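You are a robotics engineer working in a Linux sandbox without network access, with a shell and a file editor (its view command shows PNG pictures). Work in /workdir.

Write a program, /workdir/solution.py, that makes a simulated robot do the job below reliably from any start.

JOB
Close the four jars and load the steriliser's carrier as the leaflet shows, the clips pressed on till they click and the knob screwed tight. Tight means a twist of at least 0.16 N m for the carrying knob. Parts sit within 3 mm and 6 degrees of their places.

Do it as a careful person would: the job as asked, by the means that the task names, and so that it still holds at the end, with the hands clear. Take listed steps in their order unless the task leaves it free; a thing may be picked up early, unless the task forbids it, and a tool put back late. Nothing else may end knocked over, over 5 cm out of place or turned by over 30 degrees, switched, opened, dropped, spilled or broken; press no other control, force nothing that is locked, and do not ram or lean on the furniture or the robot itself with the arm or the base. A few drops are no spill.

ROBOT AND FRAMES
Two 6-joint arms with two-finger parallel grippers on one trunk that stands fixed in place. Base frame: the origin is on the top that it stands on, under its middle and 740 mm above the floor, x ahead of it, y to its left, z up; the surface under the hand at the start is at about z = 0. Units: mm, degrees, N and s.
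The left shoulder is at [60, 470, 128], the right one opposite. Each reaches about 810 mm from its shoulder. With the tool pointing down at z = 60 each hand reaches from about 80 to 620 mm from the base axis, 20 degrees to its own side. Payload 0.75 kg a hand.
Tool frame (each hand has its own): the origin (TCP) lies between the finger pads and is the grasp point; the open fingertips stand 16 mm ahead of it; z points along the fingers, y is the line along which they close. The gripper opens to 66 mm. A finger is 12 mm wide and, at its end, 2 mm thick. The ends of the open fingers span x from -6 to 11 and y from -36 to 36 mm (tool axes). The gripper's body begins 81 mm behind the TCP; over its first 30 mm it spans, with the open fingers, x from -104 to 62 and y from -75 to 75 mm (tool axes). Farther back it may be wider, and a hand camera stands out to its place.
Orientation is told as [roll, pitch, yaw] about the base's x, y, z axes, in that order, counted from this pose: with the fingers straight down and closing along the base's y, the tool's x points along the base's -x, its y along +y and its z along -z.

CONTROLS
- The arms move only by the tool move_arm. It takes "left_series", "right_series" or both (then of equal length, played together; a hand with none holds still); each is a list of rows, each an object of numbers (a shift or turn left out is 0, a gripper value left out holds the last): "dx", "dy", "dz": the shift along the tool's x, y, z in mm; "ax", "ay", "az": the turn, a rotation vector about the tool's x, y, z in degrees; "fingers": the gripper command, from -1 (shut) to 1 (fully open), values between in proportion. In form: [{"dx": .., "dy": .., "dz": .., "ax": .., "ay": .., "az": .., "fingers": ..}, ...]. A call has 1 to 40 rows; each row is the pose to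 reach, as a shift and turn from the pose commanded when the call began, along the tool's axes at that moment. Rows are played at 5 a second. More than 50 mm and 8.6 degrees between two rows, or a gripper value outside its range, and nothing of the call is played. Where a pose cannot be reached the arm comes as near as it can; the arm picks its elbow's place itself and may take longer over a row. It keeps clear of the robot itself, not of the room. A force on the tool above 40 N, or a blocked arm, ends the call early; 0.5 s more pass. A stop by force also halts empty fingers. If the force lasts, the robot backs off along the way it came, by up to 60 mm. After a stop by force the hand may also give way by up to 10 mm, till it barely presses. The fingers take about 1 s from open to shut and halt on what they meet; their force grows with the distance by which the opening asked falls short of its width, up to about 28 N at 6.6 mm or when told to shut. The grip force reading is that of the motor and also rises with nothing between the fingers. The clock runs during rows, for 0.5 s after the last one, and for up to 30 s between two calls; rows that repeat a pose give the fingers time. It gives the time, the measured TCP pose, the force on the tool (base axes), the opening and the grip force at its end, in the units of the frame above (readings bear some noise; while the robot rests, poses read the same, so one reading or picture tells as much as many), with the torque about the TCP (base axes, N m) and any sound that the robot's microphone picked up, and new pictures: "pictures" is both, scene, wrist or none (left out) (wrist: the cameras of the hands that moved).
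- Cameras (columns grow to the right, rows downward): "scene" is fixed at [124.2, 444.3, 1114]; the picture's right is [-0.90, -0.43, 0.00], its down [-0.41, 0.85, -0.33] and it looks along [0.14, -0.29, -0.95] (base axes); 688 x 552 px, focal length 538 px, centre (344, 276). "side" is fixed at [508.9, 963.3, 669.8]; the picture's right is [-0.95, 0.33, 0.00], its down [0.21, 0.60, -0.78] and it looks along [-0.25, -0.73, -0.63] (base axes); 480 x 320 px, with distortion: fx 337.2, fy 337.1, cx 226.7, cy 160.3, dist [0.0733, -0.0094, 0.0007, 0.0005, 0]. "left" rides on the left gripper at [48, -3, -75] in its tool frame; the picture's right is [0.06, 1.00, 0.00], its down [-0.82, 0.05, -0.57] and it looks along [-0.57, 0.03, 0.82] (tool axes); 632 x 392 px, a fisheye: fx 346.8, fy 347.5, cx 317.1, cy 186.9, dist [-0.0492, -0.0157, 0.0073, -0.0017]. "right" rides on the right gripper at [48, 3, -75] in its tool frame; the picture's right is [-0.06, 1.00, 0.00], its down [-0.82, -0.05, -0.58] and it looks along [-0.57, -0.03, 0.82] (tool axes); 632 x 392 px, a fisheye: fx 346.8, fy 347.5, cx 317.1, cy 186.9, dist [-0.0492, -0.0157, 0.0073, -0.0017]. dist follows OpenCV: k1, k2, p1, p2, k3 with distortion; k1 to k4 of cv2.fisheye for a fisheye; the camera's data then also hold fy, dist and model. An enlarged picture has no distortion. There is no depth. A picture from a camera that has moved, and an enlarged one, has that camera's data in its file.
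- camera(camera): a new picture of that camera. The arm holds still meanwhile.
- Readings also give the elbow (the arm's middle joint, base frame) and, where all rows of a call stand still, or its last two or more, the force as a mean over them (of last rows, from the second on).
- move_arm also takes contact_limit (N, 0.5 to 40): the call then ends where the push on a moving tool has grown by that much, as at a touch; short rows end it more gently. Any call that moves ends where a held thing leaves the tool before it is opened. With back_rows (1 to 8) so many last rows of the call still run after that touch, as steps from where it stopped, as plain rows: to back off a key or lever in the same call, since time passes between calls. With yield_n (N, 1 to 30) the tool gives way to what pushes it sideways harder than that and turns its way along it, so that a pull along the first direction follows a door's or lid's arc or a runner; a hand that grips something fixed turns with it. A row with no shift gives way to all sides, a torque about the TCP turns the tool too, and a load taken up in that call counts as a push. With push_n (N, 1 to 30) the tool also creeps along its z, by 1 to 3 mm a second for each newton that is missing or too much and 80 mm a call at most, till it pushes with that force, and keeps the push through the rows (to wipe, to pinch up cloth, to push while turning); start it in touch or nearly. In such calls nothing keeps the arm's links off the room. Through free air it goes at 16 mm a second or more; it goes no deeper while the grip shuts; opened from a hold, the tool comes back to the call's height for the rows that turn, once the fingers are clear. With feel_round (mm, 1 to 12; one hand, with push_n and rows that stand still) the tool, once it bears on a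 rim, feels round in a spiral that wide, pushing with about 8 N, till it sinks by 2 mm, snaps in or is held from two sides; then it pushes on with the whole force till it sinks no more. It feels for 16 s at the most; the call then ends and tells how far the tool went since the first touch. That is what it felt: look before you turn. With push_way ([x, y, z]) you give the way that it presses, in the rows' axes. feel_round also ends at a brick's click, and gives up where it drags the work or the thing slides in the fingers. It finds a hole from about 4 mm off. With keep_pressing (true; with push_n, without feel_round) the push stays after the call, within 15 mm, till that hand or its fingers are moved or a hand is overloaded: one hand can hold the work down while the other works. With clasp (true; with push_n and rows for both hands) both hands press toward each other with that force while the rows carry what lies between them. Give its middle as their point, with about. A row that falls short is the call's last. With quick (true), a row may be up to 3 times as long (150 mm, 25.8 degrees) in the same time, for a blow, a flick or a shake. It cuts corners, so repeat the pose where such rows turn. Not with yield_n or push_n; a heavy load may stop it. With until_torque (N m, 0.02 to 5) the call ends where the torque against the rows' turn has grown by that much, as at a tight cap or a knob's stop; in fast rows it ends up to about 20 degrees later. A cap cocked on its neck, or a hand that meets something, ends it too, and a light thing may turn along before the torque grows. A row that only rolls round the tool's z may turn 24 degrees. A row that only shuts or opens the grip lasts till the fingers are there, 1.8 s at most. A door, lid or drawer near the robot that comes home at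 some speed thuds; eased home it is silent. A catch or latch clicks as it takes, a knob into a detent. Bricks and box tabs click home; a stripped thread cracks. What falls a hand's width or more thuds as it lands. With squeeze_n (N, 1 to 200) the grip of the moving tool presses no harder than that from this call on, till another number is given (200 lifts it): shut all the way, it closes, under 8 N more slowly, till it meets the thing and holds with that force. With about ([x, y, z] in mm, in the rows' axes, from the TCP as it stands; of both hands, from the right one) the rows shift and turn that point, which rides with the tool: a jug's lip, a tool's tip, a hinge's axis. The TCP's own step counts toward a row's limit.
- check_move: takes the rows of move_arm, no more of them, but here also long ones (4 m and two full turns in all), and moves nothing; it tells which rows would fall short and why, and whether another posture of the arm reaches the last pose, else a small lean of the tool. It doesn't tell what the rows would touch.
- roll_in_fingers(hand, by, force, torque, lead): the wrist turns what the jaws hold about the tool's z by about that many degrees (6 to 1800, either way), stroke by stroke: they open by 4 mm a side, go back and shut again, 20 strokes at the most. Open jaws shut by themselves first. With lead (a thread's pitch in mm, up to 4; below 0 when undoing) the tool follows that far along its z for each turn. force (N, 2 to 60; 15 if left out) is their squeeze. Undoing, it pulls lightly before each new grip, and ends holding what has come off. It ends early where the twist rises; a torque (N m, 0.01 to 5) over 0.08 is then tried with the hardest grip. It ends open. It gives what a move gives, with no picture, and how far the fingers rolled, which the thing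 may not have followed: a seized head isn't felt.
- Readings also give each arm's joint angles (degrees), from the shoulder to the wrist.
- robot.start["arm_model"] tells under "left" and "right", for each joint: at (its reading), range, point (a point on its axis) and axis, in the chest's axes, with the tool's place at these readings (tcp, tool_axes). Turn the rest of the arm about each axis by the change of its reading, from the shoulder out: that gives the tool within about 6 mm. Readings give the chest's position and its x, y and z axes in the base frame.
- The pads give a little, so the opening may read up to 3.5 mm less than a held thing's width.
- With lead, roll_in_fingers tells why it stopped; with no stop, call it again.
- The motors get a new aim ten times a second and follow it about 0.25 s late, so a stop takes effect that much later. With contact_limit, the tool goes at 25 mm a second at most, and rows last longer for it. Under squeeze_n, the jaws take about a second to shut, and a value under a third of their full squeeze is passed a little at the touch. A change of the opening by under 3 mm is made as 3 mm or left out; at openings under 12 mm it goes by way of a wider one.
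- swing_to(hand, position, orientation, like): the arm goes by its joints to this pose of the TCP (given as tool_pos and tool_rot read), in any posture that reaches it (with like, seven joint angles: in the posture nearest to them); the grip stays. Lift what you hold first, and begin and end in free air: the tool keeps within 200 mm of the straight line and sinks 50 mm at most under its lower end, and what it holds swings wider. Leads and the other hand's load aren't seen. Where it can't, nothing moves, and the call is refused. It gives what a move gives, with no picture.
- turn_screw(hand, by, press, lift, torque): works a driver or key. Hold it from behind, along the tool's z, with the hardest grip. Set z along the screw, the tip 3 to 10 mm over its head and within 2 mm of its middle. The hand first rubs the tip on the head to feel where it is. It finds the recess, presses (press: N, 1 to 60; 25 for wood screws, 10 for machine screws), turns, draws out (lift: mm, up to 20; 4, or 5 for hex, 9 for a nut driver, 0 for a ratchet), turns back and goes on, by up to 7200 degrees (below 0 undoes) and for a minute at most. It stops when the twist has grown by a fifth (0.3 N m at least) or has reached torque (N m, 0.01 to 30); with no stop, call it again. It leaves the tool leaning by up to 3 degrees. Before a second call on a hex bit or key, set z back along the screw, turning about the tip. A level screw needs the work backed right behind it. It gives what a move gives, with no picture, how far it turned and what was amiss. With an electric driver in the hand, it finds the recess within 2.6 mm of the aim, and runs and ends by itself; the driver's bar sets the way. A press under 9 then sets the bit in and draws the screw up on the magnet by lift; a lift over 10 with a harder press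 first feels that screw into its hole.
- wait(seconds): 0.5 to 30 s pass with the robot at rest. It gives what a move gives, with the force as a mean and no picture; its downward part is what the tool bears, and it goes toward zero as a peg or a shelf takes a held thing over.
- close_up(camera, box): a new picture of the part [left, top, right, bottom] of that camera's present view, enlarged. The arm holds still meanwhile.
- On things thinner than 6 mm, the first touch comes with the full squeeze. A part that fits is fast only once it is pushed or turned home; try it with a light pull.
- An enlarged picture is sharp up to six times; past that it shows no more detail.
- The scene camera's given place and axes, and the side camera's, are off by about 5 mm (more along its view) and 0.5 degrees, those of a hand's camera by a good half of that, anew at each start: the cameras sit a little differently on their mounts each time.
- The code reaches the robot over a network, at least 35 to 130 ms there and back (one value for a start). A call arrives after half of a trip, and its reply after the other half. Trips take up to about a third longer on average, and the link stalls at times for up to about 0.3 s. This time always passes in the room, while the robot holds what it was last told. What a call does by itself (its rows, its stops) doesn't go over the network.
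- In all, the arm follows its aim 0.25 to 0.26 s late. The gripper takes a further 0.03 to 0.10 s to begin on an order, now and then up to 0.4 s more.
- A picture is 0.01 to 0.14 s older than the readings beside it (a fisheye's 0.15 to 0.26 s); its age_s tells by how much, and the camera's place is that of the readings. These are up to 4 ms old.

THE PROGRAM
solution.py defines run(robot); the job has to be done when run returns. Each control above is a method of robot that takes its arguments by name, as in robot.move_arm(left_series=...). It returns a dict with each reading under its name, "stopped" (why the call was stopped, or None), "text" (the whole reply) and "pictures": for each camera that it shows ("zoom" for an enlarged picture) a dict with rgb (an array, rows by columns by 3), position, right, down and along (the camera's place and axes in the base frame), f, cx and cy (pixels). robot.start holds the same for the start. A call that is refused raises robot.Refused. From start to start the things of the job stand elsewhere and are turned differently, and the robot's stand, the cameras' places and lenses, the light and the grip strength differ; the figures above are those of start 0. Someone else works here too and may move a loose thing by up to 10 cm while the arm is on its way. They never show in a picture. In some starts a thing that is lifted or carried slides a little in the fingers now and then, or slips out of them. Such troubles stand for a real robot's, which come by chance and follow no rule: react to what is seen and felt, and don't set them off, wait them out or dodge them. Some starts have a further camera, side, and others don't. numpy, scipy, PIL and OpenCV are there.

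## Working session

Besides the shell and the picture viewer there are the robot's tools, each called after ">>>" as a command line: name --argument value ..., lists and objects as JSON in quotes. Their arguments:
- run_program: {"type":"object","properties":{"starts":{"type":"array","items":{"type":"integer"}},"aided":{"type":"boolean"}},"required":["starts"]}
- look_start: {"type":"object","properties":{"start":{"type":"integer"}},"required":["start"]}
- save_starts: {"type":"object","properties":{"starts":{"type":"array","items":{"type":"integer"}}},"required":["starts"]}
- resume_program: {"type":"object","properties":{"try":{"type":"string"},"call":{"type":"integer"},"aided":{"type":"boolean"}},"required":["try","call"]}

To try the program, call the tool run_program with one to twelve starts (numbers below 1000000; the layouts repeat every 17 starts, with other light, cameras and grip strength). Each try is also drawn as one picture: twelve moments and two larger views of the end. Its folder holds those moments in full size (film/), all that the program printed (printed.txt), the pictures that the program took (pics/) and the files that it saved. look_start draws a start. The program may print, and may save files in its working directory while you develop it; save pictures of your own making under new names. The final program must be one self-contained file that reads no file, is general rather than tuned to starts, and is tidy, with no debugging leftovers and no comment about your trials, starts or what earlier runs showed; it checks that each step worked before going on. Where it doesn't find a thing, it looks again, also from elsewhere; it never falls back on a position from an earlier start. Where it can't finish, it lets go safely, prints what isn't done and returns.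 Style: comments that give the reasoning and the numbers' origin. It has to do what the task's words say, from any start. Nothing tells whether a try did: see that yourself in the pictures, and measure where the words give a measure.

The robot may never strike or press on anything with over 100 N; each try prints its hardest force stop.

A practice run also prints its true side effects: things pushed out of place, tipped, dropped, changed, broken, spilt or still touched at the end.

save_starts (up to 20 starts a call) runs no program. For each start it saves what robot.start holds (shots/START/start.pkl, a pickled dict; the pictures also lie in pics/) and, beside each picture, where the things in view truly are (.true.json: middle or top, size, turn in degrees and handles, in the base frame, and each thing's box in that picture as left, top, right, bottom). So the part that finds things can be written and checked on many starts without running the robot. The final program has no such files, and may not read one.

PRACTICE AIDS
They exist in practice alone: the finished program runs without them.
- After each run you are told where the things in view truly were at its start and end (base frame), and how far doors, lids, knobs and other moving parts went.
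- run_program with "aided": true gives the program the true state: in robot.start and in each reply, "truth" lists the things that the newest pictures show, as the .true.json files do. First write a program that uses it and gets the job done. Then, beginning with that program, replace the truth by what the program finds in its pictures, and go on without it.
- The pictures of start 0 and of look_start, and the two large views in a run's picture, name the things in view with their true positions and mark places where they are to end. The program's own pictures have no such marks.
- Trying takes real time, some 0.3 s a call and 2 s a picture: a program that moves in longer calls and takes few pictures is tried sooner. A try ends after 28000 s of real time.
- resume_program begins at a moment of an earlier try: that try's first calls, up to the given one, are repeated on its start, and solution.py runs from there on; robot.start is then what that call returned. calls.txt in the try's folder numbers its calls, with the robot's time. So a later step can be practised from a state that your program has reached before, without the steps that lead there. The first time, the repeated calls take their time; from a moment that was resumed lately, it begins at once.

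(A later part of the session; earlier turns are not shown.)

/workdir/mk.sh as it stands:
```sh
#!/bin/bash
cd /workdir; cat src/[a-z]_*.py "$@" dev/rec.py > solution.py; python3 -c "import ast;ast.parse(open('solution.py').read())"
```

```bash
cd /workdir && cat src/f_shapes.py src/g_find.py
```

```text
# ---------------------------------------------------------------------------------------------
# The things, as measured in close-ups from many sides
# ---------------------------------------------------------------------------------------------

def darkness(colours):
    return -np.minimum(colours.mean(-1), 110)


def finger_shape(opening):
    """The three edges of each finger that the hand camera sees against the background."""
    (left, *_, tip_left), (_, right, _, tip_right), (inner, *_, tip_inner), (_, outer, _, tip_outer) = (
        finger_outline(opening, [-40, -20, 0, 16]))
    lines = [([tip_right - 1, tip_inner, 16], [tip_left + 1, tip_inner, 16], [0, -1, 1]),
             ([tip_left, tip_inner, 16], [left, inner, -40], [-1, -1, 0]),
             ([tip_right, tip_outer, 16], [right, outer, -20], [1, 1, 0])]
    return Shape(*(edge(*(np.multiply(v, [1, side, 1]) for v in (start, end, out, out)), (1, 1, 1), step=1.5)
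                   for start, end, out in lines for side in (1, -1)), tone=darkness)


# The carrier's frame has the thermometer's tube on its y axis. Its tray stands on feet, 6 mm high.
RING_RADIUS, RING_TOP, TUBE_Y, TUBE_TOP = 66.05, 26.0, 88.05, 62.1
FLOOR, WASHER_TOP, STUD_TOP = 9.0, 135.0, 147.0
CARRIER_SHAPE = Shape(
    lathe((0, 6, UNSEEN), (107, 6, (0, 0.3, 0)), (107, 22, SHARP), (102.9, 22, SHARP), (102.9, FLOOR, UNSEEN), step=6),
    moved(turn("z", [45, 135, 225, 315]) @ shift(RING_RADIUS),
          lathe((29.8, FLOOR, UNSEEN), (29.8, RING_TOP, SHARP), (27.9, RING_TOP, SHARP), (27.9, FLOOR, HOLLOW),
                (0, FLOOR, UNSEEN), step=4)),
    moved(shift(0, TUBE_Y), lathe((11.2, RING_TOP, UNSEEN), (11.2, TUBE_TOP, SHARP), (9.65, TUBE_TOP, SHARP),
                                  (9.65, FLOOR, UNSEEN), step=2)),
    lathe((3.95, 46, UNSEEN), (3.95, 121, OUTLINE), (3.95, 122, UNSEEN), step=5),
    lathe((0, 132, UNSEEN), (9, 132, OUTLINE), (9, 134.4, SOFT), (3.9, WASHER_TOP, UNSEEN), (3.9, 146, OUTLINE),
          (3, STUD_TOP, SOFT), (0, STUD_TOP, UNSEEN), step=1.5))


def orangeness(colours):
    """High on a seal, and about nothing on wood, steel and glass."""
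    return colours @ np.float32([1.0, -1.6, 0.6])


def greenness(colours):
    """Clear glass hardly differs in brightness from what lies behind it, but it tints it green."""
    tint = cv2.GaussianBlur(colours @ np.float32([-0.3, 1, -0.7]) / (colours[..., 1] + 10), (0, 0), 0.8)
    return np.clip(1200 * (tint - np.median(tint[::4, ::4])), -70, 150)


def brightness(colours):
    return colours[..., 0]


def warmth(colours):
    return colours @ np.float32([1.5, 0.0, -1.5])


# Round things have their origin in the middle of their underside.
JAR_SHAPE = Shape(lathe(
    (0, 0, UNSEEN), (24, 0, (0, 0.6, 0)), (25.7, 2.5, (0, 0.6, 0)), (25.7, 68, (0, 0.1, 0)), (28.6, 72, OUTLINE),
    (28.6, 77, OUTLINE), (0, 77, UNSEEN)), tone=greenness)
LID_SHAPE = Shape(lathe(
    (0, 0, UNSEEN), (15.5, 0, (0.4, 0.4, 0.4)), (18.2, 6.9, (0.3, 0.3, 0.3)), (28.5, 6.9, (0.2, 1, 0.2)),
    (28.5, 15.4, (0, 1, 0.2)), (27, 17, (0, 1, 0.3)), (0, 17, UNSEEN)))
KNOB_SHAPE = Shape(lathe(
    (0, 0, UNSEEN), (11.7, 0, (0, 0.3, 0)), (11.7, 13, UNSEEN), (17.2, 15.6, OUTLINE), (18, 28.7, OUTLINE),
    (17.5, 30.4, OUTLINE), (15, 32, OUTLINE), (0, 32, UNSEEN), step=1.5), tone=darkness)
THERMOMETER_SHAPE = Shape(
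    lathe((7.3, 55, UNSEEN), (7.3, 163, OUTLINE), (7.3, 164, UNSEEN), step=4),
    lathe((0, 166.6, UNSEEN), (8.3, 166.6, OUTLINE), (8.3, 184, SOFT), (0, 184, UNSEEN), step=1.5))


def seal_shape():
    """The ring, with its tab along x."""
    ring = lathe((23.1, 0.4, UNSEEN), (28.6, 0.4, OUTLINE), (28.6, 2.8, OUTLINE), (23.1, 2.8, OUTLINE),
                 (23.1, 0.4, OUTLINE), (28.6, 0.4, UNSEEN))
    tab = cuboid(26, 39.3, -5, 5, 1, 2.4, OUTLINE, step=0.8)
    return Shape(ring[(ring[:, 0] < 25) | (np.abs(ring[:, 1]) > 6)], tab[tab[:, 0] > 29.5], tone=orangeness)


def clip_shape():
    """The bar along x with its origin under the middle, the legs below and the block on top."""
    leg = [(29.8, 0), (29.8, -17), (32.8, -23.4), (34, -23.4), (32.4, 1.6)]
    band = prism(leg + [(-x, z) for x, z in leg[::-1]], -7, 7, SOFT, step=2)
    top = cuboid(-13.1, 13.1, -6.8, 6.8, 1.6, 10.4, SOFT, step=1.5)
    return Shape(moved(turn("x", 90), band), top[top[:, 2] > 2])


def stand_shape():
    body = cuboid(-28, 28, -28, 28, 5, 45, SOFT)
    return Shape(cuboid(-39.8, 39.8, -39.8, 39.8, 1, 5, OUTLINE), body[body[:, 2] > 5.1],
                 lathe((12, 45, UNSEEN), (8, 45, SOFT), (8, 30, UNSEEN)))


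RACK_SHAPE = Shape(cuboid(-40, 40, -166, 166, 0, 5, OUTLINE, step=5), tone=warmth)
# An A3 sheet that leans back by 30 degrees; its origin is the middle of its lower edge.
LEAFLET_SHAPE = Shape(moved(turn("y", 30), cuboid(0, 1, -210, 210, 0, 301, OUTLINE, step=8)), tone=brightness)


# ---------------------------------------------------------------------------------------------
# Finding things anywhere on the table
# ---------------------------------------------------------------------------------------------
# Colour proposes places, and the fit of the edges decides. Colours are first balanced so that the
# table has this one, which takes out each camera's cast and brightness.
TABLE_COLOUR = np.array([122.0, 138.0, 144.0])
PLAN_STEP = 2.0
PLAN_X, PLAN_Y = np.arange(-60, 860, PLAN_STEP), np.arange(-780, 780, PLAN_STEP)


def close_to(values, wanted, width):
    return np.exp(-0.5 * ((values - wanted) / width) ** 2)


def has_hue(wanted, width):
    def cue(colours):
        hue, saturation, _ = cv2.split(cv2.cvtColor(colours, cv2.COLOR_RGB2HSV))
        return close_to(wrap(hue - wanted), 0, width) * np.clip((saturation - 0.12) / 0.3, 0, 1)
    return cue


def has_tint(red, blue, width):
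    """For pale things: red and blue are given as parts of green."""
    def cue(colours):
        r, g, b = cv2.split(colours + 4)
        return close_to(r / g, red, width) * close_to(b / g, blue, width)
    return cue


def is_bright(colours):
    return np.clip((brightness(colours) - 148) / 25, 0, 1)


def is_dark(colours):
    return np.clip((100 - colours.mean(-1)) / 35, 0, 1)


def is_rough(colours):
    """Bare steel mirrors the table's colour, and shows only by its glints and shadows."""
    smooth = cv2.medianBlur(colours.clip(0, 255).astype(np.uint8), 21)
    return np.clip(length(colours - smooth) / 30 - 0.3, 0, 1)


class Kind:
    """What the things of one sort look like, and how they may rest on the table.

    cue rates colours, and patch is the ring (inner radius, outer radius, height) that it fills.
    rests are pairs of a pose over that patch's middle and the turns that look different there.
    A thing counts as seen when its cue and its edges reach the two numbers in enough.
    """

    def __init__(self, name, count, shape, cue, patch, rests, enough, spread=12, step=2):
        self.name, self.count, self.shape, self.cue, self.patch = name, count, shape, cue, patch
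        self.rests, self.enough, self.spread, self.step = rests, enough, spread, step
        self.points = np.vstack([[0, 0, 0], shape.edges[:, POINT]])


UPRIGHT = (np.eye(4), [0])
ANY_TURN = np.arange(0, 360, 8)
# The flange is wider than the body, so a jar on its side lifts its mouth by 2 degrees.
JAR_ON_SIDE = (shift(0, 0, 27.2) @ turn("y", 87.8) @ shift(0, 0, -40), ANY_TURN)
CLIP_ON_SIDE = (shift(0, 0, 7) @ turn("x", 90) @ shift(0, 0, 6), ANY_TURN)
CLIP_ON_LEGS = (shift(0, 0, 23.4), ANY_TURN[ANY_TURN < 180])
WOOD = has_hue(33, 12)

LEAFLET = Kind("leaflet", 1, LEAFLET_SHAPE, is_bright, (0, 210, 60),
               [(shift(-70), np.arange(-15, 16, 3))], (0.1, 0.4), spread=112, step=8)
CARRIER = Kind("carrier", 1, CARRIER_SHAPE, has_tint(1.02, 0.98, 0.05), (0, 105, 16),
               [(np.eye(4), np.arange(0, 90, 3))], (0.3, 0.5))
STAND = Kind("stand", 1, stand_shape(), WOOD, (0, 40, 25), [(np.eye(4), np.arange(0, 90, 6))], (0.6, 0.6))
SEAL = Kind("seal", 4, seal_shape(), has_hue(16, 9), (22, 29, 20), [(shift(0, 0, 16), ANY_TURN)], (0.35, 0.6))
RACK = Kind("rack", 1, RACK_SHAPE, WOOD, (0, 170, 6), [(np.eye(4), np.arange(0, 180, 4))], (0.06, 0.5),
            spread=96, step=8)
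JARS = [Kind(name + " jar", 1, JAR_SHAPE, has_hue(hue, width), (0, 25, 45), [UPRIGHT, JAR_ON_SIDE], (0.25, 0.35))
        for name, hue, width in (("cherry", 358, 14), ("bean", 100, 22), ("mirabelle", 47, 10), ("damson", 275, 25))]
LID = Kind("lid", 4, LID_SHAPE, has_tint(0.92, 0.95, 0.04), (0, 28, 12), [UPRIGHT], (0.25, 0.6))
KNOB = Kind("knob", 1, KNOB_SHAPE, is_dark, (0, 18, 28), [UPRIGHT], (0.6, 0.55))
THERMOMETER = Kind("thermometer", 1, THERMOMETER_SHAPE, has_hue(4, 12), (0, 9, 185), [(shift(0, 0, 6), [0])],
                   (0.4, 0.5))
CLIP = Kind("clip", 4, clip_shape(), is_rough, (0, 34, 7), [CLIP_ON_SIDE, CLIP_ON_LEGS], (0.15, 0.57))
# Big and plain things come first, since what they cover is left out when looking for the rest.
KINDS = [CARRIER, LEAFLET, STAND, SEAL, RACK, *JARS, LID, KNOB, THERMOMETER, CLIP]


class Thing:
    def __init__(self, kind, pose):
        self.kind, self.pose = kind, pose

    @property
    def points(self):
        return apply(self.pose, self.kind.points)

    @property
    def middle(self):
        return (self.points.min(0) + self.points.max(0)) / 2

    def blocks(self):
        yaw, top = bearing(self.pose[:3, 0]), self.points[:, 2].max()
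        if self.kind is CARRIER:
            (x, y, _), tube = apply(self.pose, [[0, 0, 0], [0, TUBE_Y, 0]])
            return [block(x, y, RING_TOP, 107), block(x, y, WASHER_TOP, 9), block(x, y, STUD_TOP, 4),
                    block(*tube[:2], TUBE_TOP, 11.2)]
        if self.kind is LEAFLET:    # steps that cover its slope and its back leg
            return [block(*apply(self.pose, [[150 + front / 2, 0, 0]])[0, :2], (front + 15) * 1.73, 0,
                          (150 - front / 2, 212), yaw) for front in range(0, 150, 15)]
        if self.kind in (*JARS, LID, KNOB, THERMOMETER) and lean(self.pose) < 10:
            return [block(*self.middle[:2], top, np.ptp(self.points[:, 0]) / 2)]
        centre, size, angle = cv2.minAreaRect(self.points[:, :2].astype(np.float32))
        return [block(*centre, 16 if self.kind is RACK else top, 0, np.divide(size, 2), angle)]


def plan_view(view, height):
    """The balanced colours on a level plane, seen from above, and where the picture shows them."""
    def make():
        pixels = view.pixels(grid(PLAN_X, PLAN_Y, [height])).reshape(len(PLAN_X), len(PLAN_Y), 2)
        soft = view.layer("soft", lambda: cv2.GaussianBlur(view.colours, (0, 0), 1.0))
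        colours, shown = cv2.remap(soft, pixels.astype(np.float32), None, cv2.INTER_LINEAR), view.shows(pixels)
        middle = shown & (np.abs(PLAN_X - 330) < 280)[:, None] & (np.abs(PLAN_Y) < 580)
        bluer = colours[middle] if middle.any() else TABLE_COLOUR[None]
        bluer = bluer[bluer[:, 2] - bluer[:, 0] >= np.median(bluer[:, 2] - bluer[:, 0])]
        return (colours * TABLE_COLOUR / np.median(bluer, 0)).astype(np.float32), shown, pixels
    return view.layer(("plan", height), make)


def bare_table(view):
    """Where the plan shows nothing but table, and the whole outline of the table in it."""
    def make():
        colours, shown, _ = plan_view(view, 0)
        bare = shown & (has_tint(0.887, 1.042, 0.05)(colours) > 0.3) & (colours[..., 1] > 80)
        wide = cv2.morphologyEx(bare.astype(np.uint8), cv2.MORPH_OPEN, np.ones((13, 13)))
        outline = np.zeros_like(wide)
        if wide.any():
            cv2.fillConvexPoly(outline, cv2.convexHull(cv2.findNonZero(wide)), 1)
        return bare, cv2.dilate(outline, np.ones((21, 21))) > 0
    return view.layer("table", make)


def search(kind, view, others):
    """The things of this kind that the view shows beside the others, the surest first."""
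    inner, outer, height = kind.patch
    colours, shown, pixels = plan_view(view, height)
    cover = view.at(view.pose)
    for other in others:
        if (kind, other.kind) not in ((SEAL, RACK), (RACK, SEAL), (THERMOMETER, STAND), (STAND, THERMOMETER)):
            cover.hide(other.points, 4 * view.scale(other.pose))
    span = np.arange(-(outer + 20) // PLAN_STEP, (outer + 20) // PLAN_STEP + 1) * PLAN_STEP
    radius = np.hypot(span[:, None], span)
    patch = (radius >= inner) & (radius <= outer)
    round_it = (radius < inner - 6) | (np.abs(radius - outer - 12) < 6)
    cue, free = kind.cue(colours).astype(np.float32) * shown, cover.shows(pixels) & bare_table(view)[1]
    rating = (cv2.filter2D(cue * free, -1, patch / patch.sum())
              - cv2.filter2D(cue * free, -1, round_it / round_it.sum())) * free
    peaks = np.argwhere((rating == ndimage.maximum_filter(rating, outer)) & (rating > kind.enough[0]))
    found = []
    for i, j in peaks[np.argsort(-rating[tuple(peaks.T)])][:2 * kind.count + 1]:
        fits = [locate(kind.shape, view, shift(PLAN_X[i], PLAN_Y[j]) @ turn("z", turns) @ rest,
                       [3 * kind.step, 3 * kind.step, 6, 0.4, 0.4, 10], kind.spread, kind.step)
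                for rest, turns in kind.rests]
        fit = max(fits, key=lambda fit: fit.score + 0.08 * (fit is fits[0]))
        thing = Thing(kind, fit.pose)
        thing.sureness = fit.score + 0.3 * rating[i, j]
        thing.cue, thing.score, thing.seen = rating[i, j], fit.score, fit.seen  # DEV
        if fit.score > kind.enough[1] and fit.seen > 0.45:
            found.append(thing)
    view.layers = {"table": bare_table(view)}      # the others are large, and few are needed twice
    found.sort(key=lambda thing: -thing.sureness)
    return [thing for i, thing in enumerate(found)
            if all(length(thing.middle - better.middle) > 25 for better in found[:i])]
```

```bash
cd /workdir && cat src/h_bench.py
```

```text
# ---------------------------------------------------------------------------------------------
# What stands where, and where the arms truly are
# ---------------------------------------------------------------------------------------------

OPEN_HAND = hand_balls(FULL_OPENING)
FOLDED = [-35, 112, 0, 103, 0]      # shoulder to wrist, with the fingertips 260 mm above the table
FAR_WALL = block(1000, 0, 2000, 0, (150, 2000))


def levelled(pose):
    """The pose set upright on the table."""
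    return shift(*pose[:2, 3]) @ turn("z", bearing(pose[:3, 0]))


def viewpoints(arm, point, distances, slants, blocks):
    """The postures from which the hand camera sees the point, just beyond the fingertips."""
    around, slant, roll, distance = grid(np.arange(0, 360, 30), slants, np.arange(0, 360, 45), distances).T
    cameras = (shift(*point) @ turn("z", around) @ turn("y", slant) @ turn("z", roll)
               @ shift(0, 0, distance) @ turn("x", 169))
    postures = arm.solve(cameras @ inverse(arm.mount))
    postures = postures[arm.allows(postures) & (np.abs(postures[:, 3]) < 70) & (postures[:, 4] > 25)]
    return postures[arm_clearance(arm, postures, OPEN_HAND, blocks) > 30]


class Calibration:
    """Finds an arm's errors from hand pictures of its own fingers and of the empty carrier."""

    VIEWS = 9
    MODEL_ERROR = [0.25, 0.25, 0.25, 0.05, 0.05, 0.05]  # what the chain leaves unexplained

    def __init__(self, arm, carrier):
        self.arm, self.carrier = arm, carrier
        self.doubt = np.diag(arm.SPREAD)    # its columns are the ways in which the errors may be off
        self.fingers = None

    @staticmethod
    def sighting(view, fit, floor):
        """A fit as the camera sees it, and the matrix that turns a miss into standard deviations."""
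        axes = np.kron(np.eye(2), view.pose[:3, :3])
        covariance = np.linalg.inv(axes.T @ fit.weight @ axes + 1e-4 * np.eye(6)) + np.diag(np.square(floor))
        return inverse(view.pose) @ fit.pose, np.linalg.cholesky(np.linalg.inv(covariance)).T

    def best_postures(self, blocks):
        """Pick, one by one, the views that tell the most about the errors."""
        arm = self.arm
        postures = viewpoints(arm, self.carrier[:3, 3] + [0, 0, 30], [260, 330], [10, 25, 40], blocks)
        seen = [inverse(arm.camera(postures, arm.errors + 0.01 * way)) @ self.carrier for way in (0, *self.doubt)]
        slopes = np.stack([gap(pose, seen[0]) / 0.01 / self.MODEL_ERROR for pose in seen[1:]], -1)
        gains, known, chosen = np.swapaxes(slopes, 1, 2) @ slopes, np.eye(24), []
        for _ in range(self.VIEWS):
            chosen.append(np.argmax(np.linalg.slogdet(known + gains)[1]))
            known = known + gains[chosen[-1]]
            gains[chosen[-1]] = 0
        return sorted(postures[chosen], key=lambda joints: joints[5])

    def see_fingers(self, views):
        arm = self.arm
        views = [view.at(arm.mount) for view in views]
        for view in views:
            view.hidden = np.zeros_like(view.hidden)
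        fit = Fit(finger_shape(FULL_OPENING), views, np.eye(4), about(arm.mount[:3, 3], np.eye(4), arm.SPREAD[arm.MOUNT]),
                  widths=(25, 18, 12, 8, 6, 4, 3, 2, 1.5, 1.5))
        if fit.score < 0.6:
            raise Trouble(f"the {arm.side} camera does not make out its fingers")
        self.fingers = self.sighting(views[0], fit, [0.1] * 6)

    def see_carrier(self, joints, view):
        """The carrier as this view shows it, searched for wherever the errors may yet put it."""
        view = view.at(self.arm.camera(joints))
        errors = self.arm.errors + np.random.default_rng(0).normal(size=(80, 24)) @ self.doubt.T
        guesses = view.pose @ inverse(self.arm.camera(joints, errors)) @ self.carrier
        loose, across = [20, 20, 20, 3, 3, 3], view.pose[:3, :3]
        fit = locate(CARRIER_SHAPE, view, guesses, loose, 12, 3, across)
        closer = [nudge(fit.pose, [*(depth * across[:, 2]), 0, 0, 0]) for depth in (0, -3, 3, -6, 6)]
        fit = locate(CARRIER_SHAPE, view, closer, loose, 4, 1, across, keep=2)
        log('cal',self.arm.side,round(fit.score,2),round(fit.seen,2))  # DEV
        return [(joints, *self.sighting(view, fit, self.MODEL_ERROR))] if fit.score > 0.74 else []

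    def solve(self, sightings):
        """Fit the errors to the sightings, and tell how many of these agree with the result."""
        arm = self.arm
        joints, seen, scales = map(np.array, zip(*sightings))

        def misses(amounts):
            errors = arm.USUAL + arm.SPREAD * amounts
            carrier = scales @ gap(inverse(arm.camera(joints, errors)) @ self.carrier, seen)[..., None]
            fingers = self.fingers[1] @ gap(inverse(nudge(arm.mount, errors[arm.MOUNT])), self.fingers[0])
            return np.concatenate([carrier.ravel(), fingers, amounts])

        result = optimize.least_squares(misses, (arm.errors - arm.USUAL) / arm.SPREAD, loss="soft_l1", f_scale=2)
        arm.errors = arm.USUAL + arm.SPREAD * result.x
        self.doubt = arm.SPREAD[:, None] * np.linalg.cholesky(np.linalg.inv(result.jac.T @ result.jac))
        log('cal miss',length(result.fun[:-30].reshape(-1, 6)))  # DEV
        return np.sum(length(result.fun[:-30].reshape(-1, 6)) < 8)

    def run(self, blocks):
        arm, shots, sightings = self.arm, [], []
        outline = apply(self.carrier, np.vstack([grid([-88, 88], [-88, 88], [0]), [0, 0, STUD_TOP]]))
        for posture in self.best_postures(blocks):
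            arm.go(route(arm, posture, OPEN_HAND, blocks))
            shots.append((arm.joints, arm.picture(outline, 35)))
        self.see_fingers([arm.lens] + [view for _, view in shots[::2]])
        for shot in shots:
            sightings += self.see_carrier(*shot)
            if sightings:
                self.solve(sightings)
        # The first views were searched with little to go by, so all are looked at once more.
        sightings = [sighting for shot in shots for sighting in self.see_carrier(*shot)]
        if len(sightings) < 7 or self.solve(sightings) < 7:
            raise Trouble(f"the {arm.side} camera's views of the carrier do not agree")


class Bench:
    """The arms, the scene camera and all that is known about the things on the table."""

    def __init__(self, robot):
        self.robot = robot
        self.arms = [Arm(robot, "left"), Arm(robot, "right")]
        self.scene = View(robot.start["pictures"]["scene"])
        self.things = []
        self.parked = set()

    def all(self, *kinds):
        return [thing for thing in self.things if thing.kind in kinds]

    def blocks(self, *leave_out):
        # Until everything has been found, anything as tall as the thermometer may stand anywhere.
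        unknown = [] if self.all(THERMOMETER) and self.all(LEAFLET) else [block(400, 0, 195, 0, (300, 700))]
        return [*ROBOT_BLOCKS, FAR_WALL, *unknown,
                *(part for thing in self.things if thing not in leave_out for part in thing.blocks())]

    # ----- clearing the view

    def park(self, arm, waist=90):
        """Fold the arm over its foot and swing it aside, out of the other's way and the camera's."""
        waist = np.copysign(waist, SHOULDERS[arm.side][1, 3])
        if arm not in self.parked:
            arm.go(route(arm, np.array([arm.joints[0], *FOLDED]), OPEN_HAND, self.blocks()))
        if abs(arm.joints[0] - waist) > 5:
            arm.go([[arm.joints[0], *FOLDED], [waist, *FOLDED]])
        self.parked.add(arm)

    def stand_back(self, arm):
        """Swing the arm behind the table, where it hides the least from the scene camera."""
        self.park(arm, 155)
        arm.go([[arm.joints[0], -15, 100, 0, 95, 0]])

    def use(self, arm):
        """Only one arm works at a time, so that the two never meet."""
        for other in set(self.arms) - self.parked - {arm}:
            self.park(other)
        if arm in self.parked:
            arm.go([[arm.joints[0], *FOLDED], [0, *FOLDED]])
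            self.parked.remove(arm)

    # ----- the scene camera

    def without_robot(self, view):
        view.hide(grid([-45, 45], [-45, 45], [0, 60]), 2)
        for arm in self.arms:
            upper, fore, tool = arm.links(arm.joints)
            for link, corners in ((SHOULDERS[arm.side], grid([-75, 75], [-75, 75], [-128, -40])),
                                  (SHOULDERS[arm.side] @ turn("z", 45), grid([-80, 80], [-80, 80], [-128])),
                                  (upper, grid([-25, 25], [-40, 40], [0, 300])),
                                  (upper, grid([-20, 90], [-50, 50], [265, 335])),
                                  (fore, grid([0, 300], [-25, 25], [-25, 25])),
                                  (tool, grid([-100, 55], [-25, 25], [-135, -80])),
                                  (tool, grid([-30, 30], [-70, 70], [-200, -60])),
                                  (tool, grid([-15, 15], [-1, 1], [-60, 16]) * [1, arm.opening / 2 + 10, 1])):
                view.hide(apply(link, corners), 2)
        return view

    def close_up(self, points):
        box = self.scene.box_round(points, 8, self.scene.size[0] / self.scene.size[1])
        shot = self.robot.close_up(camera="scene", box=box)["pictures"]["zoom"]
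        return self.without_robot(View(shot).at(self.scene.pose))

    def overview(self):
        """The scene picture three times enlarged, pieced together from nine close-ups."""
        whole = self.robot.camera(camera="scene")["pictures"]["scene"]
        (width, height), centre = self.scene.size, 3 * self.scene.centre
        canvas = np.zeros((3 * height, 3 * width, 3), np.uint8)
        for left, top in itertools.product(*(np.linspace(0, size * 2 // 3, 3, dtype=int) for size in (width, height))):
            box = [int(v) for v in (left, top, min(width, left + width // 3 + 1), top + height // 3)]
            tile = View(self.robot.close_up(camera="scene", box=box)["pictures"]["zoom"])
            # Each close-up has its own exposure, which would leave edges at the seams.
            gain = whole["rgb"][box[1]:box[3], box[0]:box[2]].mean() / tile.rgb.mean()
            zoom = 3 * self.scene.focal[0] / tile.focal[0]
            cv2.warpAffine((tile.rgb * gain).clip(0, 255).astype(np.uint8),
                           np.column_stack([zoom * np.eye(2), centre - zoom * tile.centre]),
                           canvas.shape[1::-1], canvas, cv2.INTER_LINEAR, cv2.BORDER_TRANSPARENT)
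        view = View(dict(whole, rgb=canvas, f=3 * self.scene.focal[0], fy=3 * self.scene.focal[1], cx=centre[0], cy=centre[1]))
        return self.without_robot(view.at(self.scene.pose))

    def measure_carrier(self, rough):
        """The empty carrier's exact pose. Since it stands level, it also shows the scene camera's error."""
        view = self.close_up(rough.points)
        fit = locate(CARRIER_SHAPE, view, [nudge(rough.pose, [0, 0, z, 0, 0, yaw])
                                           for z in (0, -8, 8) for yaw in (0, -2, 2)], [8, 8, 10, 0.7, 0.7, 5], 4, 0.8)
        # Only the tube tells one quarter turn from another.
        fit = max((Fit(CARRIER_SHAPE, [view], fit.pose @ turn("z", quarter), [2, 2, 5, 0.5, 0.5, 2])
                   for quarter in (0, 90, 180, 270)), key=lambda fit: fit.score)
        log('scene carrier',to_six(fit.pose),fit.score)  # DEV
        if fit.score < 0.7:
            raise Trouble("the carrier is not clearly seen")
        self.scene.pose = levelled(fit.pose) @ inverse(fit.pose) @ self.scene.pose
        return Thing(CARRIER, levelled(fit.pose))

    # ----- finding everything

    def missing(self):
        return [kind for kind in KINDS if len(self.all(kind)) < kind.count]

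    def add_from(self, view):
        for kind in self.missing():
            self.things += search(kind, view, self.things)[:kind.count - len(self.all(kind))]

    def look_around(self, unseen):
        """Search with the hand cameras for what is missing, first where the scene camera saw least."""
        spots = grid([120, 330, 540], np.arange(-600, 601, 200), [0])
        blind = ndimage.uniform_filter(unseen.astype(float), 100)
        blind = blind[np.searchsorted(PLAN_X, spots[:, 0]), np.searchsorted(PLAN_Y, spots[:, 1])]
        for spot in spots[np.argsort(-blind)]:
            if not self.missing():
                break
            arm = self.arms[int(spot[1] < 0)]
            postures = viewpoints(arm, spot, [330, 400], [0, 15, 30], self.blocks())
            if len(postures):
                self.use(arm)
                steepest = np.argmax(unit(arm.camera(postures)[:, :3, 3] - spot)[:, 2] - np.abs(postures[:, 5]) / 2000)
                arm.go(route(arm, postures[steepest], OPEN_HAND, self.blocks()))
                self.add_from(arm.picture())
                log('look_around',spot,[k.name for k in self.missing()])  # DEV

    def set_up(self):
        """Find the things and calibrate both arms."""
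        for arm in self.arms:
            self.stand_back(arm)
        view = self.overview()
        rough = search(CARRIER, view, [])
        if not rough:
            raise Trouble("the carrier is not seen")
        self.things = [self.measure_carrier(rough[0])]
        view = view.at(self.scene.pose)
        view.layers = {}
        self.add_from(view)
        log('missing',[k.name for k in self.missing()])  # DEV
        for arm in self.arms:
            self.use(arm)
            Calibration(arm, self.things[0].pose).run(self.blocks())
        self.look_around(~plan_view(view, 0)[1])
```

```bash
cd /workdir && cat src/i_plan.py src/j_hands.py dev/e7.py dev/rec.py
```

```text
# ---------------------------------------------------------------------------------------------
# Ways to hold each thing, and which of them the arms can use
# ---------------------------------------------------------------------------------------------

UP = np.array([0.0, 0.0, 1.0])
TIP, TIP_HALF = np.array([3.25, 0.0, 16.0]), 5.0    # the middle and half width of the fingertips' edge


class Grip:
    """The tool's pose on a thing, the width that it meets there and how hard it squeezes.

    Its cost is added to a plan's; some grips only serve to shift a thing, not to seat it.
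    """

    def __init__(self, pose, width, squeeze, cost=0.0, seats=True):
        self.pose, self.width, self.squeeze, self.cost, self.seats = pose, width, squeeze, cost, seats
        self.opening = min(FULL_OPENING, width + 13)


def pinch(height, tilt, depth=0.0):
    """Fingers that close along y and reach depth beyond the point at this height on the z axis.

    They lean by tilt; above 0 the camera is on the upper side.
    """
    return shift(0, 0, height) @ turn("y", 180 + tilt) @ shift(0, 0, depth) @ shift(*-TIP)


def pinch_above(floor, tilt):
    """A pinch for low things: the tip's lower corner is at floor, 3 mm beyond the z axis at most."""
    sin, cos = np.sin(np.radians(tilt)), np.cos(np.radians(tilt))
    along = np.clip(tilt / 10, -2, 2)
    return shift(along * cos, 0, floor + TIP_HALF * abs(sin)) @ pinch(0, tilt)


def clip_grips():
    sides = turn("z", [0, 180])     # the camera may be on either side
    # By the ends of the block. At 45 degrees this one grip takes a lying clip and stands it up.
    grips = []
    for angle in (0, 20, 45, 60):
        sin, cos = np.sin(np.radians(angle)), np.cos(np.radians(angle))
        tip = shift(0, -min(angle / 22, 5.5 - TIP_HALF * cos), 3 + TIP_HALF * sin) @ turn("z", 90)
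        grips += [Grip(tip @ side @ pinch(0, tilt), 26.2, 200, 0.2, tilt >= -20)
                  for side, tilt in zip(sides, (angle, -angle))]
    tilts = (0, 15, -15, 30, -30, 42, -45)
    # Standing, by the sides of the block.
    grips += [Grip(pinch_above(2, tilt), 14, 200) for tilt in tilts]
    # Lying, across the bar and the block, or by a leg where nothing else is in reach.
    lying = turn("x", -90)
    grips += [Grip(lying @ shift(0, -5.2) @ side @ pinch_above(-5, tilt), 10.4, 200, 0, False)
              for side in sides for tilt in tilts]
    grips += [Grip(lying @ shift(x, 10) @ turn("z", 90) @ side @ pinch_above(-5, way * tilt), 3.5, 200, 0.4, False)
              for x in (-31.5, 31.5) for side, way in zip(sides, (1, -1)) for tilt in (25, 42)]
    return grips


class Handling:
    """How a kind of thing is moved.

    turns are those about its z axis after which it is the same. It is lifted straight out of its
    place by lift, and may be set down on the way in the poses of rests.
    """

    def __init__(self, grips, turns, lift, rests):
        self.grips, self.turns, self.lift, self.rests = grips, turn("z", turns), lift, rests


ROUND, TILTS = np.arange(0, 360, 15), (0, 10, -10, 20, -20, 30, -30, 40, -40)
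YAWS = turn("z", np.arange(0, 360, 30))
JAR_HANDLING = Handling(
    # It hangs plumb from its flange. A lying jar is held at its middle, where its weight has no lever.
    [Grip(pinch(74.5, tilt, 10), 57.2, 200) for tilt in TILTS]
    + [Grip(pinch(42, tilt, 10), 51.4, 200, 0.3, False) for tilt in (45, -45, -60, 90, -90)],
    ROUND, 24, [np.eye(4)])
HANDLING = {
    **{kind: JAR_HANDLING for kind in JARS},
    # Across the ring, but not on the tab, and lightly, so that it stays round.
    SEAL: Handling([Grip(turn("z", around) @ pinch_above(0, tilt), 57.2, 2)
                    for around in ROUND if abs(wrap(around, 180)) <= 60 for tilt in TILTS], [0], 12, YAWS),
    # The tips stay above the underside of the rim, which comes to lie on the seal.
    LID: Handling([Grip(pinch_above(8, tilt), 57, 200) for tilt in TILTS], ROUND, 15, [np.eye(4)]),
    CLIP: Handling(clip_grips(), [0, 180], 28, [*(YAWS @ CLIP_ON_SIDE[0]), *(YAWS[:6] @ CLIP_ON_LEGS[0])]),
    KNOB: Handling([Grip(pinch(22, tilt, 6), 35.4, 200) for tilt in TILTS], ROUND, 18, [np.eye(4)]),
    THERMOMETER: Handling([Grip(pinch(176, tilt, 6), 16.6, 200, 0.3) for tilt in (0, 25, -25)]
                          + [Grip(pinch(150, tilt, 8), 14.6, 200, 0.5 * (tilt < 0) - 0.3 * (tilt / 40) ** 2)
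                             for tilt in (45, 60, 75, -45, -60, -75)], ROUND, 60, []),
}
BACK_OFF = shift(0, 0, -28)     # this far back along the fingers, the open hand is clear of any thing


def posture_cost(arm, tools):
    """How awkward these tool poses are for the arm. The risk of one more move counts as 1."""
    joints = arm.solve(tools)
    _, _, elbow, forearm, wrist, roll = np.moveaxis(joints, -1, 0)
    room = np.minimum(elbow - JOINT_LOW[2], np.min(np.minimum(joints - JOINT_LOW, JOINT_HIGH - joints), -1))
    cost = (0.3 * ((180 - lean(tools)) / 40) ** 2 + 0.4 * np.exp(-np.abs(room) / 6)
            + 0.15 * (forearm / 90) ** 2 + 0.04 * (roll / 160) ** 2 + 0.3 * np.exp(-np.abs(wrist - JOINT_LOW[4]) / 15))
    return np.where(room > 0, cost, np.inf)


def stance_cost(arm, tools, opening, lift, blocks=None):
    """The cost of taking or leaving a thing with the tool at these poses, all of one grip."""
    cost = np.maximum(posture_cost(arm, tools), posture_cost(arm, shift(0, 0, lift) @ tools))
    able = np.isfinite(cost)
    if blocks is not None and able.any():
        # The fingertips may come right down to what the thing lies on, hence the 3 mm.
        passed = shift(0, 0, 3) @ np.array([tools[able], tools[able] @ BACK_OFF, shift(0, 0, lift) @ tools[able]])
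        joints = arm.solve(passed)
        gaps = arm_clearance(arm, joints, hand_balls(opening), blocks, 20).min(0)
        crowding = 0.5 * np.exp(-arm_clearance(arm, joints[0], hand_balls(opening)[24:], blocks, 20).clip(0) / 6)
        cost[able] += np.where((gaps > 1.5) & arm.allows(joints[1]), crowding, np.inf)
    return cost


def grip_costs(arms, handling, poses, blocks=None):
    """For each of a thing's poses, each arm and each grip, the cost at the best of its turns."""
    return np.moveaxis([[stance_cost(arm, poses[:, None] @ handling.turns @ grip.pose, grip.opening,
                                     handling.lift, blocks).min(1) + grip.cost / 2
                         for grip in handling.grips] for arm in arms], 2, 0)


def free_spots(blocks):
    """Places on the table with room for any of the things and the fingers, and how crowded they are."""
    spots = grid(np.arange(110, 540, 40), np.arange(-440, 441, 40), [0])
    room = beside(spots[:, :1], spots[:, 1:2], np.array(blocks).T).min(1)
    return spots[room > 55], 0.6 * np.exp(-(room[room > 55] - 55) / 25)


def plan(arms, thing, seat, blocks, seat_blocks):
    """The first move of the cheapest way to a seat: arm, grip, where to, and the whole way's cost.

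    Where no one grip will do, the thing is set down on the table on the way, up to three times.
    Obstacles are checked only at those stops that the cheapest way comes to use.
    """
    handling = HANDLING[thing.kind]
    poses = np.array([thing.pose, seat])
    costs = np.vstack([grip_costs(arms, handling, pose[None], near) for pose, near in zip(poses, (blocks, seat_blocks))])
    costs[1] = 1.5 * costs[1] + [0 if grip.seats else np.inf for grip in handling.grips]
    checked, crowding = np.ones(2, bool), np.zeros(2)
    if np.min(costs[0] + costs[1]) > 1 and len(handling.rests):
        spots, crowded = free_spots(blocks)
        stops = (shift(*spots.T)[:, None] @ np.array(handling.rests)).reshape(-1, 4, 4)
        poses, costs = np.vstack([poses, stops]), np.vstack([costs, grip_costs(arms, handling, stops) + 0.05])
        costs[2:] += np.tile(clear_of_table(handling), (len(spots), 1))[:, None]
        checked = np.append(checked, np.zeros(len(stops), bool))
        crowding = np.append(crowding, np.repeat(crowded, len(handling.rests)))
    while True:
        remaining = np.where(np.arange(len(poses)) == 1, 0, np.inf)
        for _ in range(4):
            onward = costs + (remaining + crowding)[:, None, None]
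            totals = 1 + costs + onward.min(0)
            remaining = np.minimum(remaining, totals.min((1, 2)))
        if not np.isfinite(remaining[0]):
            raise Trouble(f"no arm can bring the {thing.kind.name} to its place")
        way, moves = [0], []
        while way[-1] != 1:
            moves.append(np.unravel_index(totals[way[-1]].argmin(), totals.shape[1:]))
            way.append(onward[:, moves[-1][0], moves[-1][1]].argmin())
        if checked[way].all():
            log('plan',[(arms[a].side,int(g),round(180-float(lean(poses[n]@handling.grips[g].pose))),poses[n][:2,3].round().tolist()) for (a,g),n in zip(moves,way[1:])],round(remaining[0],2),checked.sum())  # DEV
            return arms[moves[0][0]], handling.grips[moves[0][1]], None if way[1] == 1 else poses[way[1]], remaining[0]
        costs[way[1:-1]] = grip_costs(arms, handling, poses[way[1:-1]], blocks)
        checked[way] = True


def clear_of_table(handling):
    """For each rest and grip, 0 if the hand stays above the table and else an endless cost."""
    tools = shift(0, 0, 3) @ np.array(handling.rests)[:, None] @ handling.turns
    return np.transpose([np.where(clearance(carried(tools @ grip.pose, hand_balls(grip.opening)), []).max(1) > 1.5,
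                                  0, np.inf) for grip in handling.grips])


# ---------------------------------------------------------------------------------------------
# Taking things and putting them down
# ---------------------------------------------------------------------------------------------

def vantage(arm, tool, points, balls, blocks, mask):
    """The posture in free air, close to this tool pose, from which the camera best sees the points.

    mask is the camera's view with the fingers, and what they hold, marked as hidden.
    """
    aside, back, up = grid([0, 20, 45, 80], [0, 30, 55], [0, 15, 35, 60, 90, 120]).T
    tools = shift(0, 0, up) @ tool @ shift(aside, 0, -back)
    postures, way = arm.solve(tools), length(tools[:, :3, 3] - tool[:3, 3])
    able = arm.allows(postures) & (arm_clearance(arm, postures, balls, blocks) > 14)
    if not able.any():
        raise Trouble(f"the {arm.side} hand has no room to look")
    local = apply(inverse(arm.camera(postures)), points)
    seen = mask.shows(mask.at(np.eye(4)).pixels(local), 12).mean(1)
    return postures[np.argmax(np.where(able, seen - way / 400, -np.inf))]


class Hands(Bench):
    """Moves one thing at a time, and measures it with the hand camera at every step."""

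    def pillars(self, *leave_out):
        """What may stand between a camera and the thing that it looks at."""
        return [(*thing.pose[:2, 3], 27, thing.points[:, 2].max()) for thing in self.all(*JARS)
                if thing not in leave_out and lean(thing.pose) < 10]

    def measure(self, arm, thing, spread, view=None, pillars=()):
        """The thing's pose within spread mm of where it is thought to be, or None if it is not there."""
        view = view or arm.picture(thing.points, 30 + 2 * spread)
        yaws = [0] if lean(thing.pose) < 10 and thing.kind not in (SEAL, CLIP, CARRIER) else [0, -spread / 2, spread / 2]
        guesses = [nudge(thing.pose, [0, 0, z, 0, 0, yaw]) for z in (0, -2, 2) for yaw in yaws]
        fit = locate(thing.kind.shape, view, guesses, about(thing.middle, thing.pose, [3, 3, 2, 0.7, 0.7, 4]),
                     spread, max(0.7, spread / 10), pillars=pillars)
        log('measure',thing.kind.name,'moved',gap(fit.pose,thing.pose),'score %.2f seen %.2f'%(fit.score,fit.seen));show(view,thing.kind.shape,fit.pose,pillars)  # DEV
        return fit.pose if fit.score > thing.kind.enough[1] and fit.seen > 0.25 else None

    def look_at(self, arm, thing, tool, spread):
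        """Measure a thing with the empty hand, from close to this tool pose."""
        balls, blocks = hand_balls(arm.opening), self.blocks()
        mask = arm.without_fingers(arm.lens, arm.opening)
        arm.go(route(arm, vantage(arm, tool, thing.points, balls, blocks, mask), balls, blocks))
        return self.measure(arm, thing, spread)

    def best_tool(self, arm, thing, pose, grip, blocks):
        """Of the turns after which the thing is the same, the tool pose that suits the arm best."""
        handling = HANDLING[thing.kind]
        tools = pose @ handling.turns @ grip.pose
        costs = stance_cost(arm, tools, grip.opening, handling.lift, blocks)
        if not np.isfinite(costs.min()):
            raise Trouble(f"the {arm.side} hand has no room at the {thing.kind.name}")
        return tools[costs.argmin()]

    def take(self, arm, thing, grip, blocks):
        """Grip the thing and lift it out of its place. Tells its pose in the tool frame."""
        self.use(arm)
        arm.set_fingers(grip.opening)
        on_thing = inverse(thing.pose) @ self.best_tool(arm, thing, thing.pose, grip, blocks)
        pose = self.look_at(arm, thing, thing.pose @ on_thing, 14)
        if pose is None:
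            raise Lost(thing)
        thing.pose = pose
        tool = pose @ on_thing
        arm.go(route(arm, arm.solve(tool @ BACK_OFF), hand_balls(grip.opening), self.blocks()))
        arm.go(arm.line(tool @ shift(0, 0, -5)), pace=10)
        arm.settle(tool, TIP, -tool[:3, 2], 1.2)
        pose = self.measure(arm, thing, 3)
        held = inverse(arm.tool()) @ thing.pose
        arm.set_fingers(0, grip.squeeze)
        log('gripped',arm.opening,arm.reply[arm.side+'_finger_force'])  # DEV
        if abs(arm.opening - grip.width) > 6:
            raise Trouble(f"the {thing.kind.name} was missed")
        arm.go(arm.line(shift(0, 0, HANDLING[thing.kind].lift) @ arm.tool()), pace=10)
        return held

    def in_hand(self, arm, thing, held):
        """The held thing's pose in the tool frame; it may have slid or swung between the fingers."""
        view = arm.picture(apply(arm.tool() @ held, thing.kind.points), 40)
        view = view.at(inverse(arm.tool()) @ view.pose)
        guesses = shift(*TIP) @ turn("y", [0, -3, 3, -7, 7]) @ shift(*-TIP) @ held
        fit = locate(thing.kind.shape, view, guesses, about(TIP, held, [2, 1, 2, 1.5, 3, 2]), 6, 1,
                     np.eye(3)[:, [0, 2, 1]])
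        log('in hand',thing.kind.name,gap(fit.pose,held),'score %.2f seen %.2f'%(fit.score,fit.seen));show(view,thing.kind.shape,fit.pose)  # DEV
        return fit.pose

    def carry(self, arm, thing, grip, held, place, blocks, host=None):
        """Bring the held thing to just above its place. Tells the tool's pose for it there."""
        lift = shift(0, 0, HANDLING[thing.kind].lift)
        on_place = inverse(place) @ self.best_tool(arm, thing, place, grip, blocks) @ inverse(grip.pose)
        held_as_gripped = inverse(grip.pose)
        held = held @ min(HANDLING[thing.kind].turns, key=lambda each: np.abs(held @ each - held_as_gripped).sum())
        around = self.blocks(thing)

        def balls():
            points = apply(held, thing.kind.points[::4])
            return np.vstack([hand_balls(arm.opening), np.column_stack([points, np.full(len(points), 2)])])

        def mask(view):
            view.hide(apply(arm.tool() @ held, thing.kind.points), 4)
            return view

        tool = place @ on_place @ inverse(held)
        if host is not None:
            posture = vantage(arm, lift @ tool, host.points, balls(), around, mask(arm.without_fingers(arm.lens, arm.opening)))
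            arm.go(route(arm, posture, balls(), around))
            held = self.in_hand(arm, thing, held)
            pose = self.measure(arm, host, 4, mask(arm.picture(host.points, 40)), self.pillars(thing, host) if host.kind is CARRIER else ())
            if pose is not None:
                place = shift(*(pose[:3, 3] - host.pose[:3, 3])) @ place
                host.pose = pose
        else:
            arm.go(route(arm, arm.solve(lift @ tool), balls(), around))
            held = self.in_hand(arm, thing, held)
        tool = place @ on_place @ inverse(held)
        arm.go(route(arm, arm.solve(lift @ tool), balls(), around))
        return tool, held

    def lower(self, arm, thing, tool, held):
        """Lower the held thing into its place; tells how far above it the thing came to rest."""
        lift, foot = HANDLING[thing.kind].lift, held[:3, 3]
        arm.settle(shift(0, 0, lift - 3) @ tool, foot, UP)
        arm.go(arm.line(shift(0, 0, 3) @ tool), pace=6)
        log('  low',arm.miss(shift(0, 0, 3) @ tool, foot))  # DEV
        if 1 < length(arm.miss(tool, foot)[:2]) and arm.miss(tool, foot)[2] < 5:
            arm.settle(shift(0, 0, 3) @ tool, foot, UP)
        arm.follow(arm.line(shift(0, 0, -2) @ tool), pace=3, learn=False)
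        log('  down',arm.miss(tool, foot),arm.reply[arm.side+'_wrist_force'],arm.reply['stopped'])  # DEV
        thing.pose = arm.tool() @ held
        return arm.miss(tool, foot)[2]

    def let_go(self, arm, grip):
        arm.set_fingers(grip.opening)
        arm.go(arm.line(arm.tool() @ BACK_OFF), pace=10)


SEATS={'cherry jar':(135,135),'bean jar':(45,45),'mirabelle jar':(225,45),'damson jar':(315,135)}
def bring(b,t,seat,host,stack):
    for leg in range(5):
        near=b.blocks(t,*[o for o in b.things if o.kind is RACK and t.kind is SEAL and False]);there=b.blocks(t,*stack)
        arm,grip,stop,cost=plan(b.arms,t,seat,near,there)
        held=b.take(arm,t,grip,near)
        tool,held=b.carry(arm,t,grip,held,seat if stop is None else stop,there if stop is None else near,host if stop is None else None)
        if stop is None: b.cur=(arm,grip,tool,held,t);snap(b)
        b.lower(arm,t,tool,held);b.let_go(arm,grip)
        if stop is None:
            p=b.look_at(arm,t,tool,4)
            if p is not None: t.pose=p
            log('PLACED',t.kind.name,'off',to_six(inverse(seat)@t.pose));truth(t.kind.name,t.middle);snap(b);return
def stage(b,kind,k):
    c=b.things[0];a,tab=SEATS[k.name];st=b.stacks.setdefault(k.name,[]);yaw=bearing(c.pose[:3,0])
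    if kind is None: t=b.all(k)[0];seat=c.pose@turn('z',a)@shift(RING_RADIUS,0,FLOOR);host=c
    else:
        z,ang={SEAL:(77,tab),LID:(74.1,0),CLIP:(91.1,0)}[kind]
        seat=shift(*st[0].pose[:3,3])@turn('z',yaw+ang)@shift(0,0,z);host=st[0] if kind is SEAL else st[1]
        free=[t for t in b.all(kind) if not any(t in s for s in b.stacks.values())];t=min(free,key=lambda t:length(t.middle-seat[:3,3]))
    bring(b,t,seat,host,st);st.append(t);snap(b)
def run(robot):
    b=Hands(robot);b.set_up();b.stacks={};snap(b)
    for t in b.things: log(t.kind.name,to_six(t.pose))
    for k in JARS: stage(b,None,k)
    for k in JARS[:2]: stage(b,SEAL,k)


# ---- development harness (not part of the solution)
import pickle as _pk, time as _tm, traceback as _tb
np.set_printoptions(suppress=True,precision=2,linewidth=220)
def _strip(r):
    if not isinstance(r,dict): return r
    r=dict(r)
    if r.get('pictures'): r['pictures']={k:{a:b for a,b in v.items() if a!='rgb'} for k,v in r['pictures'].items()}
    return r
class _Rec:
    def __init__(s,robot):
        s._r=robot;s.start=robot.start;s.Refused=robot.Refused;s.calls=[];s.truth=robot.start.get('truth')
    def __getattr__(s,name):
        f=getattr(s._r,name)
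        def g(**k):
            try: r=f(**k)
            except s.Refused as e:
                s.calls.append((name,k,('refused',str(e))));log('REFUSED',name,str(e)[:300]);raise
            s.calls.append((name,k,_strip(r)))
            if r.get('truth'): s.truth=r['truth']
            return r
        return g
_out=None;_rec=None;_t0=_tm.time();SAVE={}
def log(*a):
    global _out
    if _out is None: _out=open('out.txt','w')
    print(f'[{len(_rec.calls)+_base if _rec else 0}]',*a,file=_out,flush=True)
def show(view,shape,pose,pillars=(),tag=''):
    im=view.rgb.copy();e,c,fr=shape.outline(view,pose,pillars)
    for u,f in zip(view.pixels(apply(pose,e[:,:3])),fr):
        if np.all(np.abs(u)<5000): cv2.circle(im,(int(u[0]*8),int(u[1]*8)),10 if f else 6,(255,0,255) if f else (0,255,255),-1,cv2.LINE_AA,3)
    cv2.putText(im,f'{len(_rec.calls)+_base} {tag}',(5,30),0,1,(255,255,0),2)
    global _n;_n+=1
    cv2.imwrite(f'v{len(_rec.calls)+_base:04d}_{_n:03d}.jpg',im[...,::-1])
    SAVE.setdefault('views',[]).append((len(_rec.calls)+_base,dict(view.__dict__,layers={},rgb=cv2.imencode('.png',view.rgb)[1],hidden=np.packbits(view.hidden)),pose,pillars))
_n=0;_base=0
def snap(job):
    K={id(k):k.name for k in KINDS};T={id(t):i for i,t in enumerate(job.things)}
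    class P(_pk.Pickler):
        def persistent_id(s,o):
            if isinstance(o,Kind): return ('kind',o.name)
            if isinstance(o,_Rec): return ('robot',)
            if isinstance(o,type) and o.__name__ in globals() and globals()[o.__name__] is o: return ('class',o.__name__)
        def reducer_override(s,o):
            if type(o).__name__ in('Arm','View','Thing','Lead','Job','Hands','Seat','Grip'): return (object.__new__,(type(o),),{k:v for k,v in o.__dict__.items() if k!='layers'})
            return NotImplemented
    with open(f's{len(_rec.calls)+_base:04d}.snap','wb') as f: P(f).dump(job)
def restore(run,call):
    global _base;_base=call
    class U(_pk.Unpickler):
        def persistent_load(s,p): return _rec if p[0]=='robot' else globals()[p[1]] if p[0]=='class' else next(k for k in KINDS if k.name==p[1])
    job=U(open(f'/workdir/runs/{run}/s{call:04d}.snap','rb')).load()
    for v in [job.scene]+[a.lens for a in job.arms]: v.layers={}
    return job
def truth(name,near):
    ts=[t for t in (_rec.truth or []) if name.split()[-1] in t['name']]
    if ts: t=min(ts,key=lambda t:length(np.array(t['centre'])-near));log('   truth',t['name'],t['centre'],t['yaw'],t['tilt'],t['foot_top_z'])
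_run=run
def run(robot):
    global _rec
    _rec=_Rec(robot)
    try: _run(_rec)
    except Exception:
        log(_tb.format_exc());print(_tb.format_exc()[-400:])
    finally:
        log('real time',round(_tm.time()-_t0),'cpu',round(_tm.process_time()))
        _pk.dump((_strip(robot.start),_rec.calls,SAVE),open('rec.pkl','wb'))
```

```bash
cd /workdir && ./mk.sh dev/e7.py && ls runs && cat shots/30/pics/*scene*.true.json | head -c 1500
```

```text
002_start4
003_start22
003_start5
004_start4
005_start4
006_start3
006_start7
007_start0
013_start18
013_start19
013_start20
013_start22
013_start23
013_start24
013_start25
013_start29
013_start32
013_start33
014_start17
014_start18
014_start21
014_start22
014_start26
014_start27
014_start30
014_start31cat: 'shots/30/pics/*scene*.true.json': No such file or directory
```

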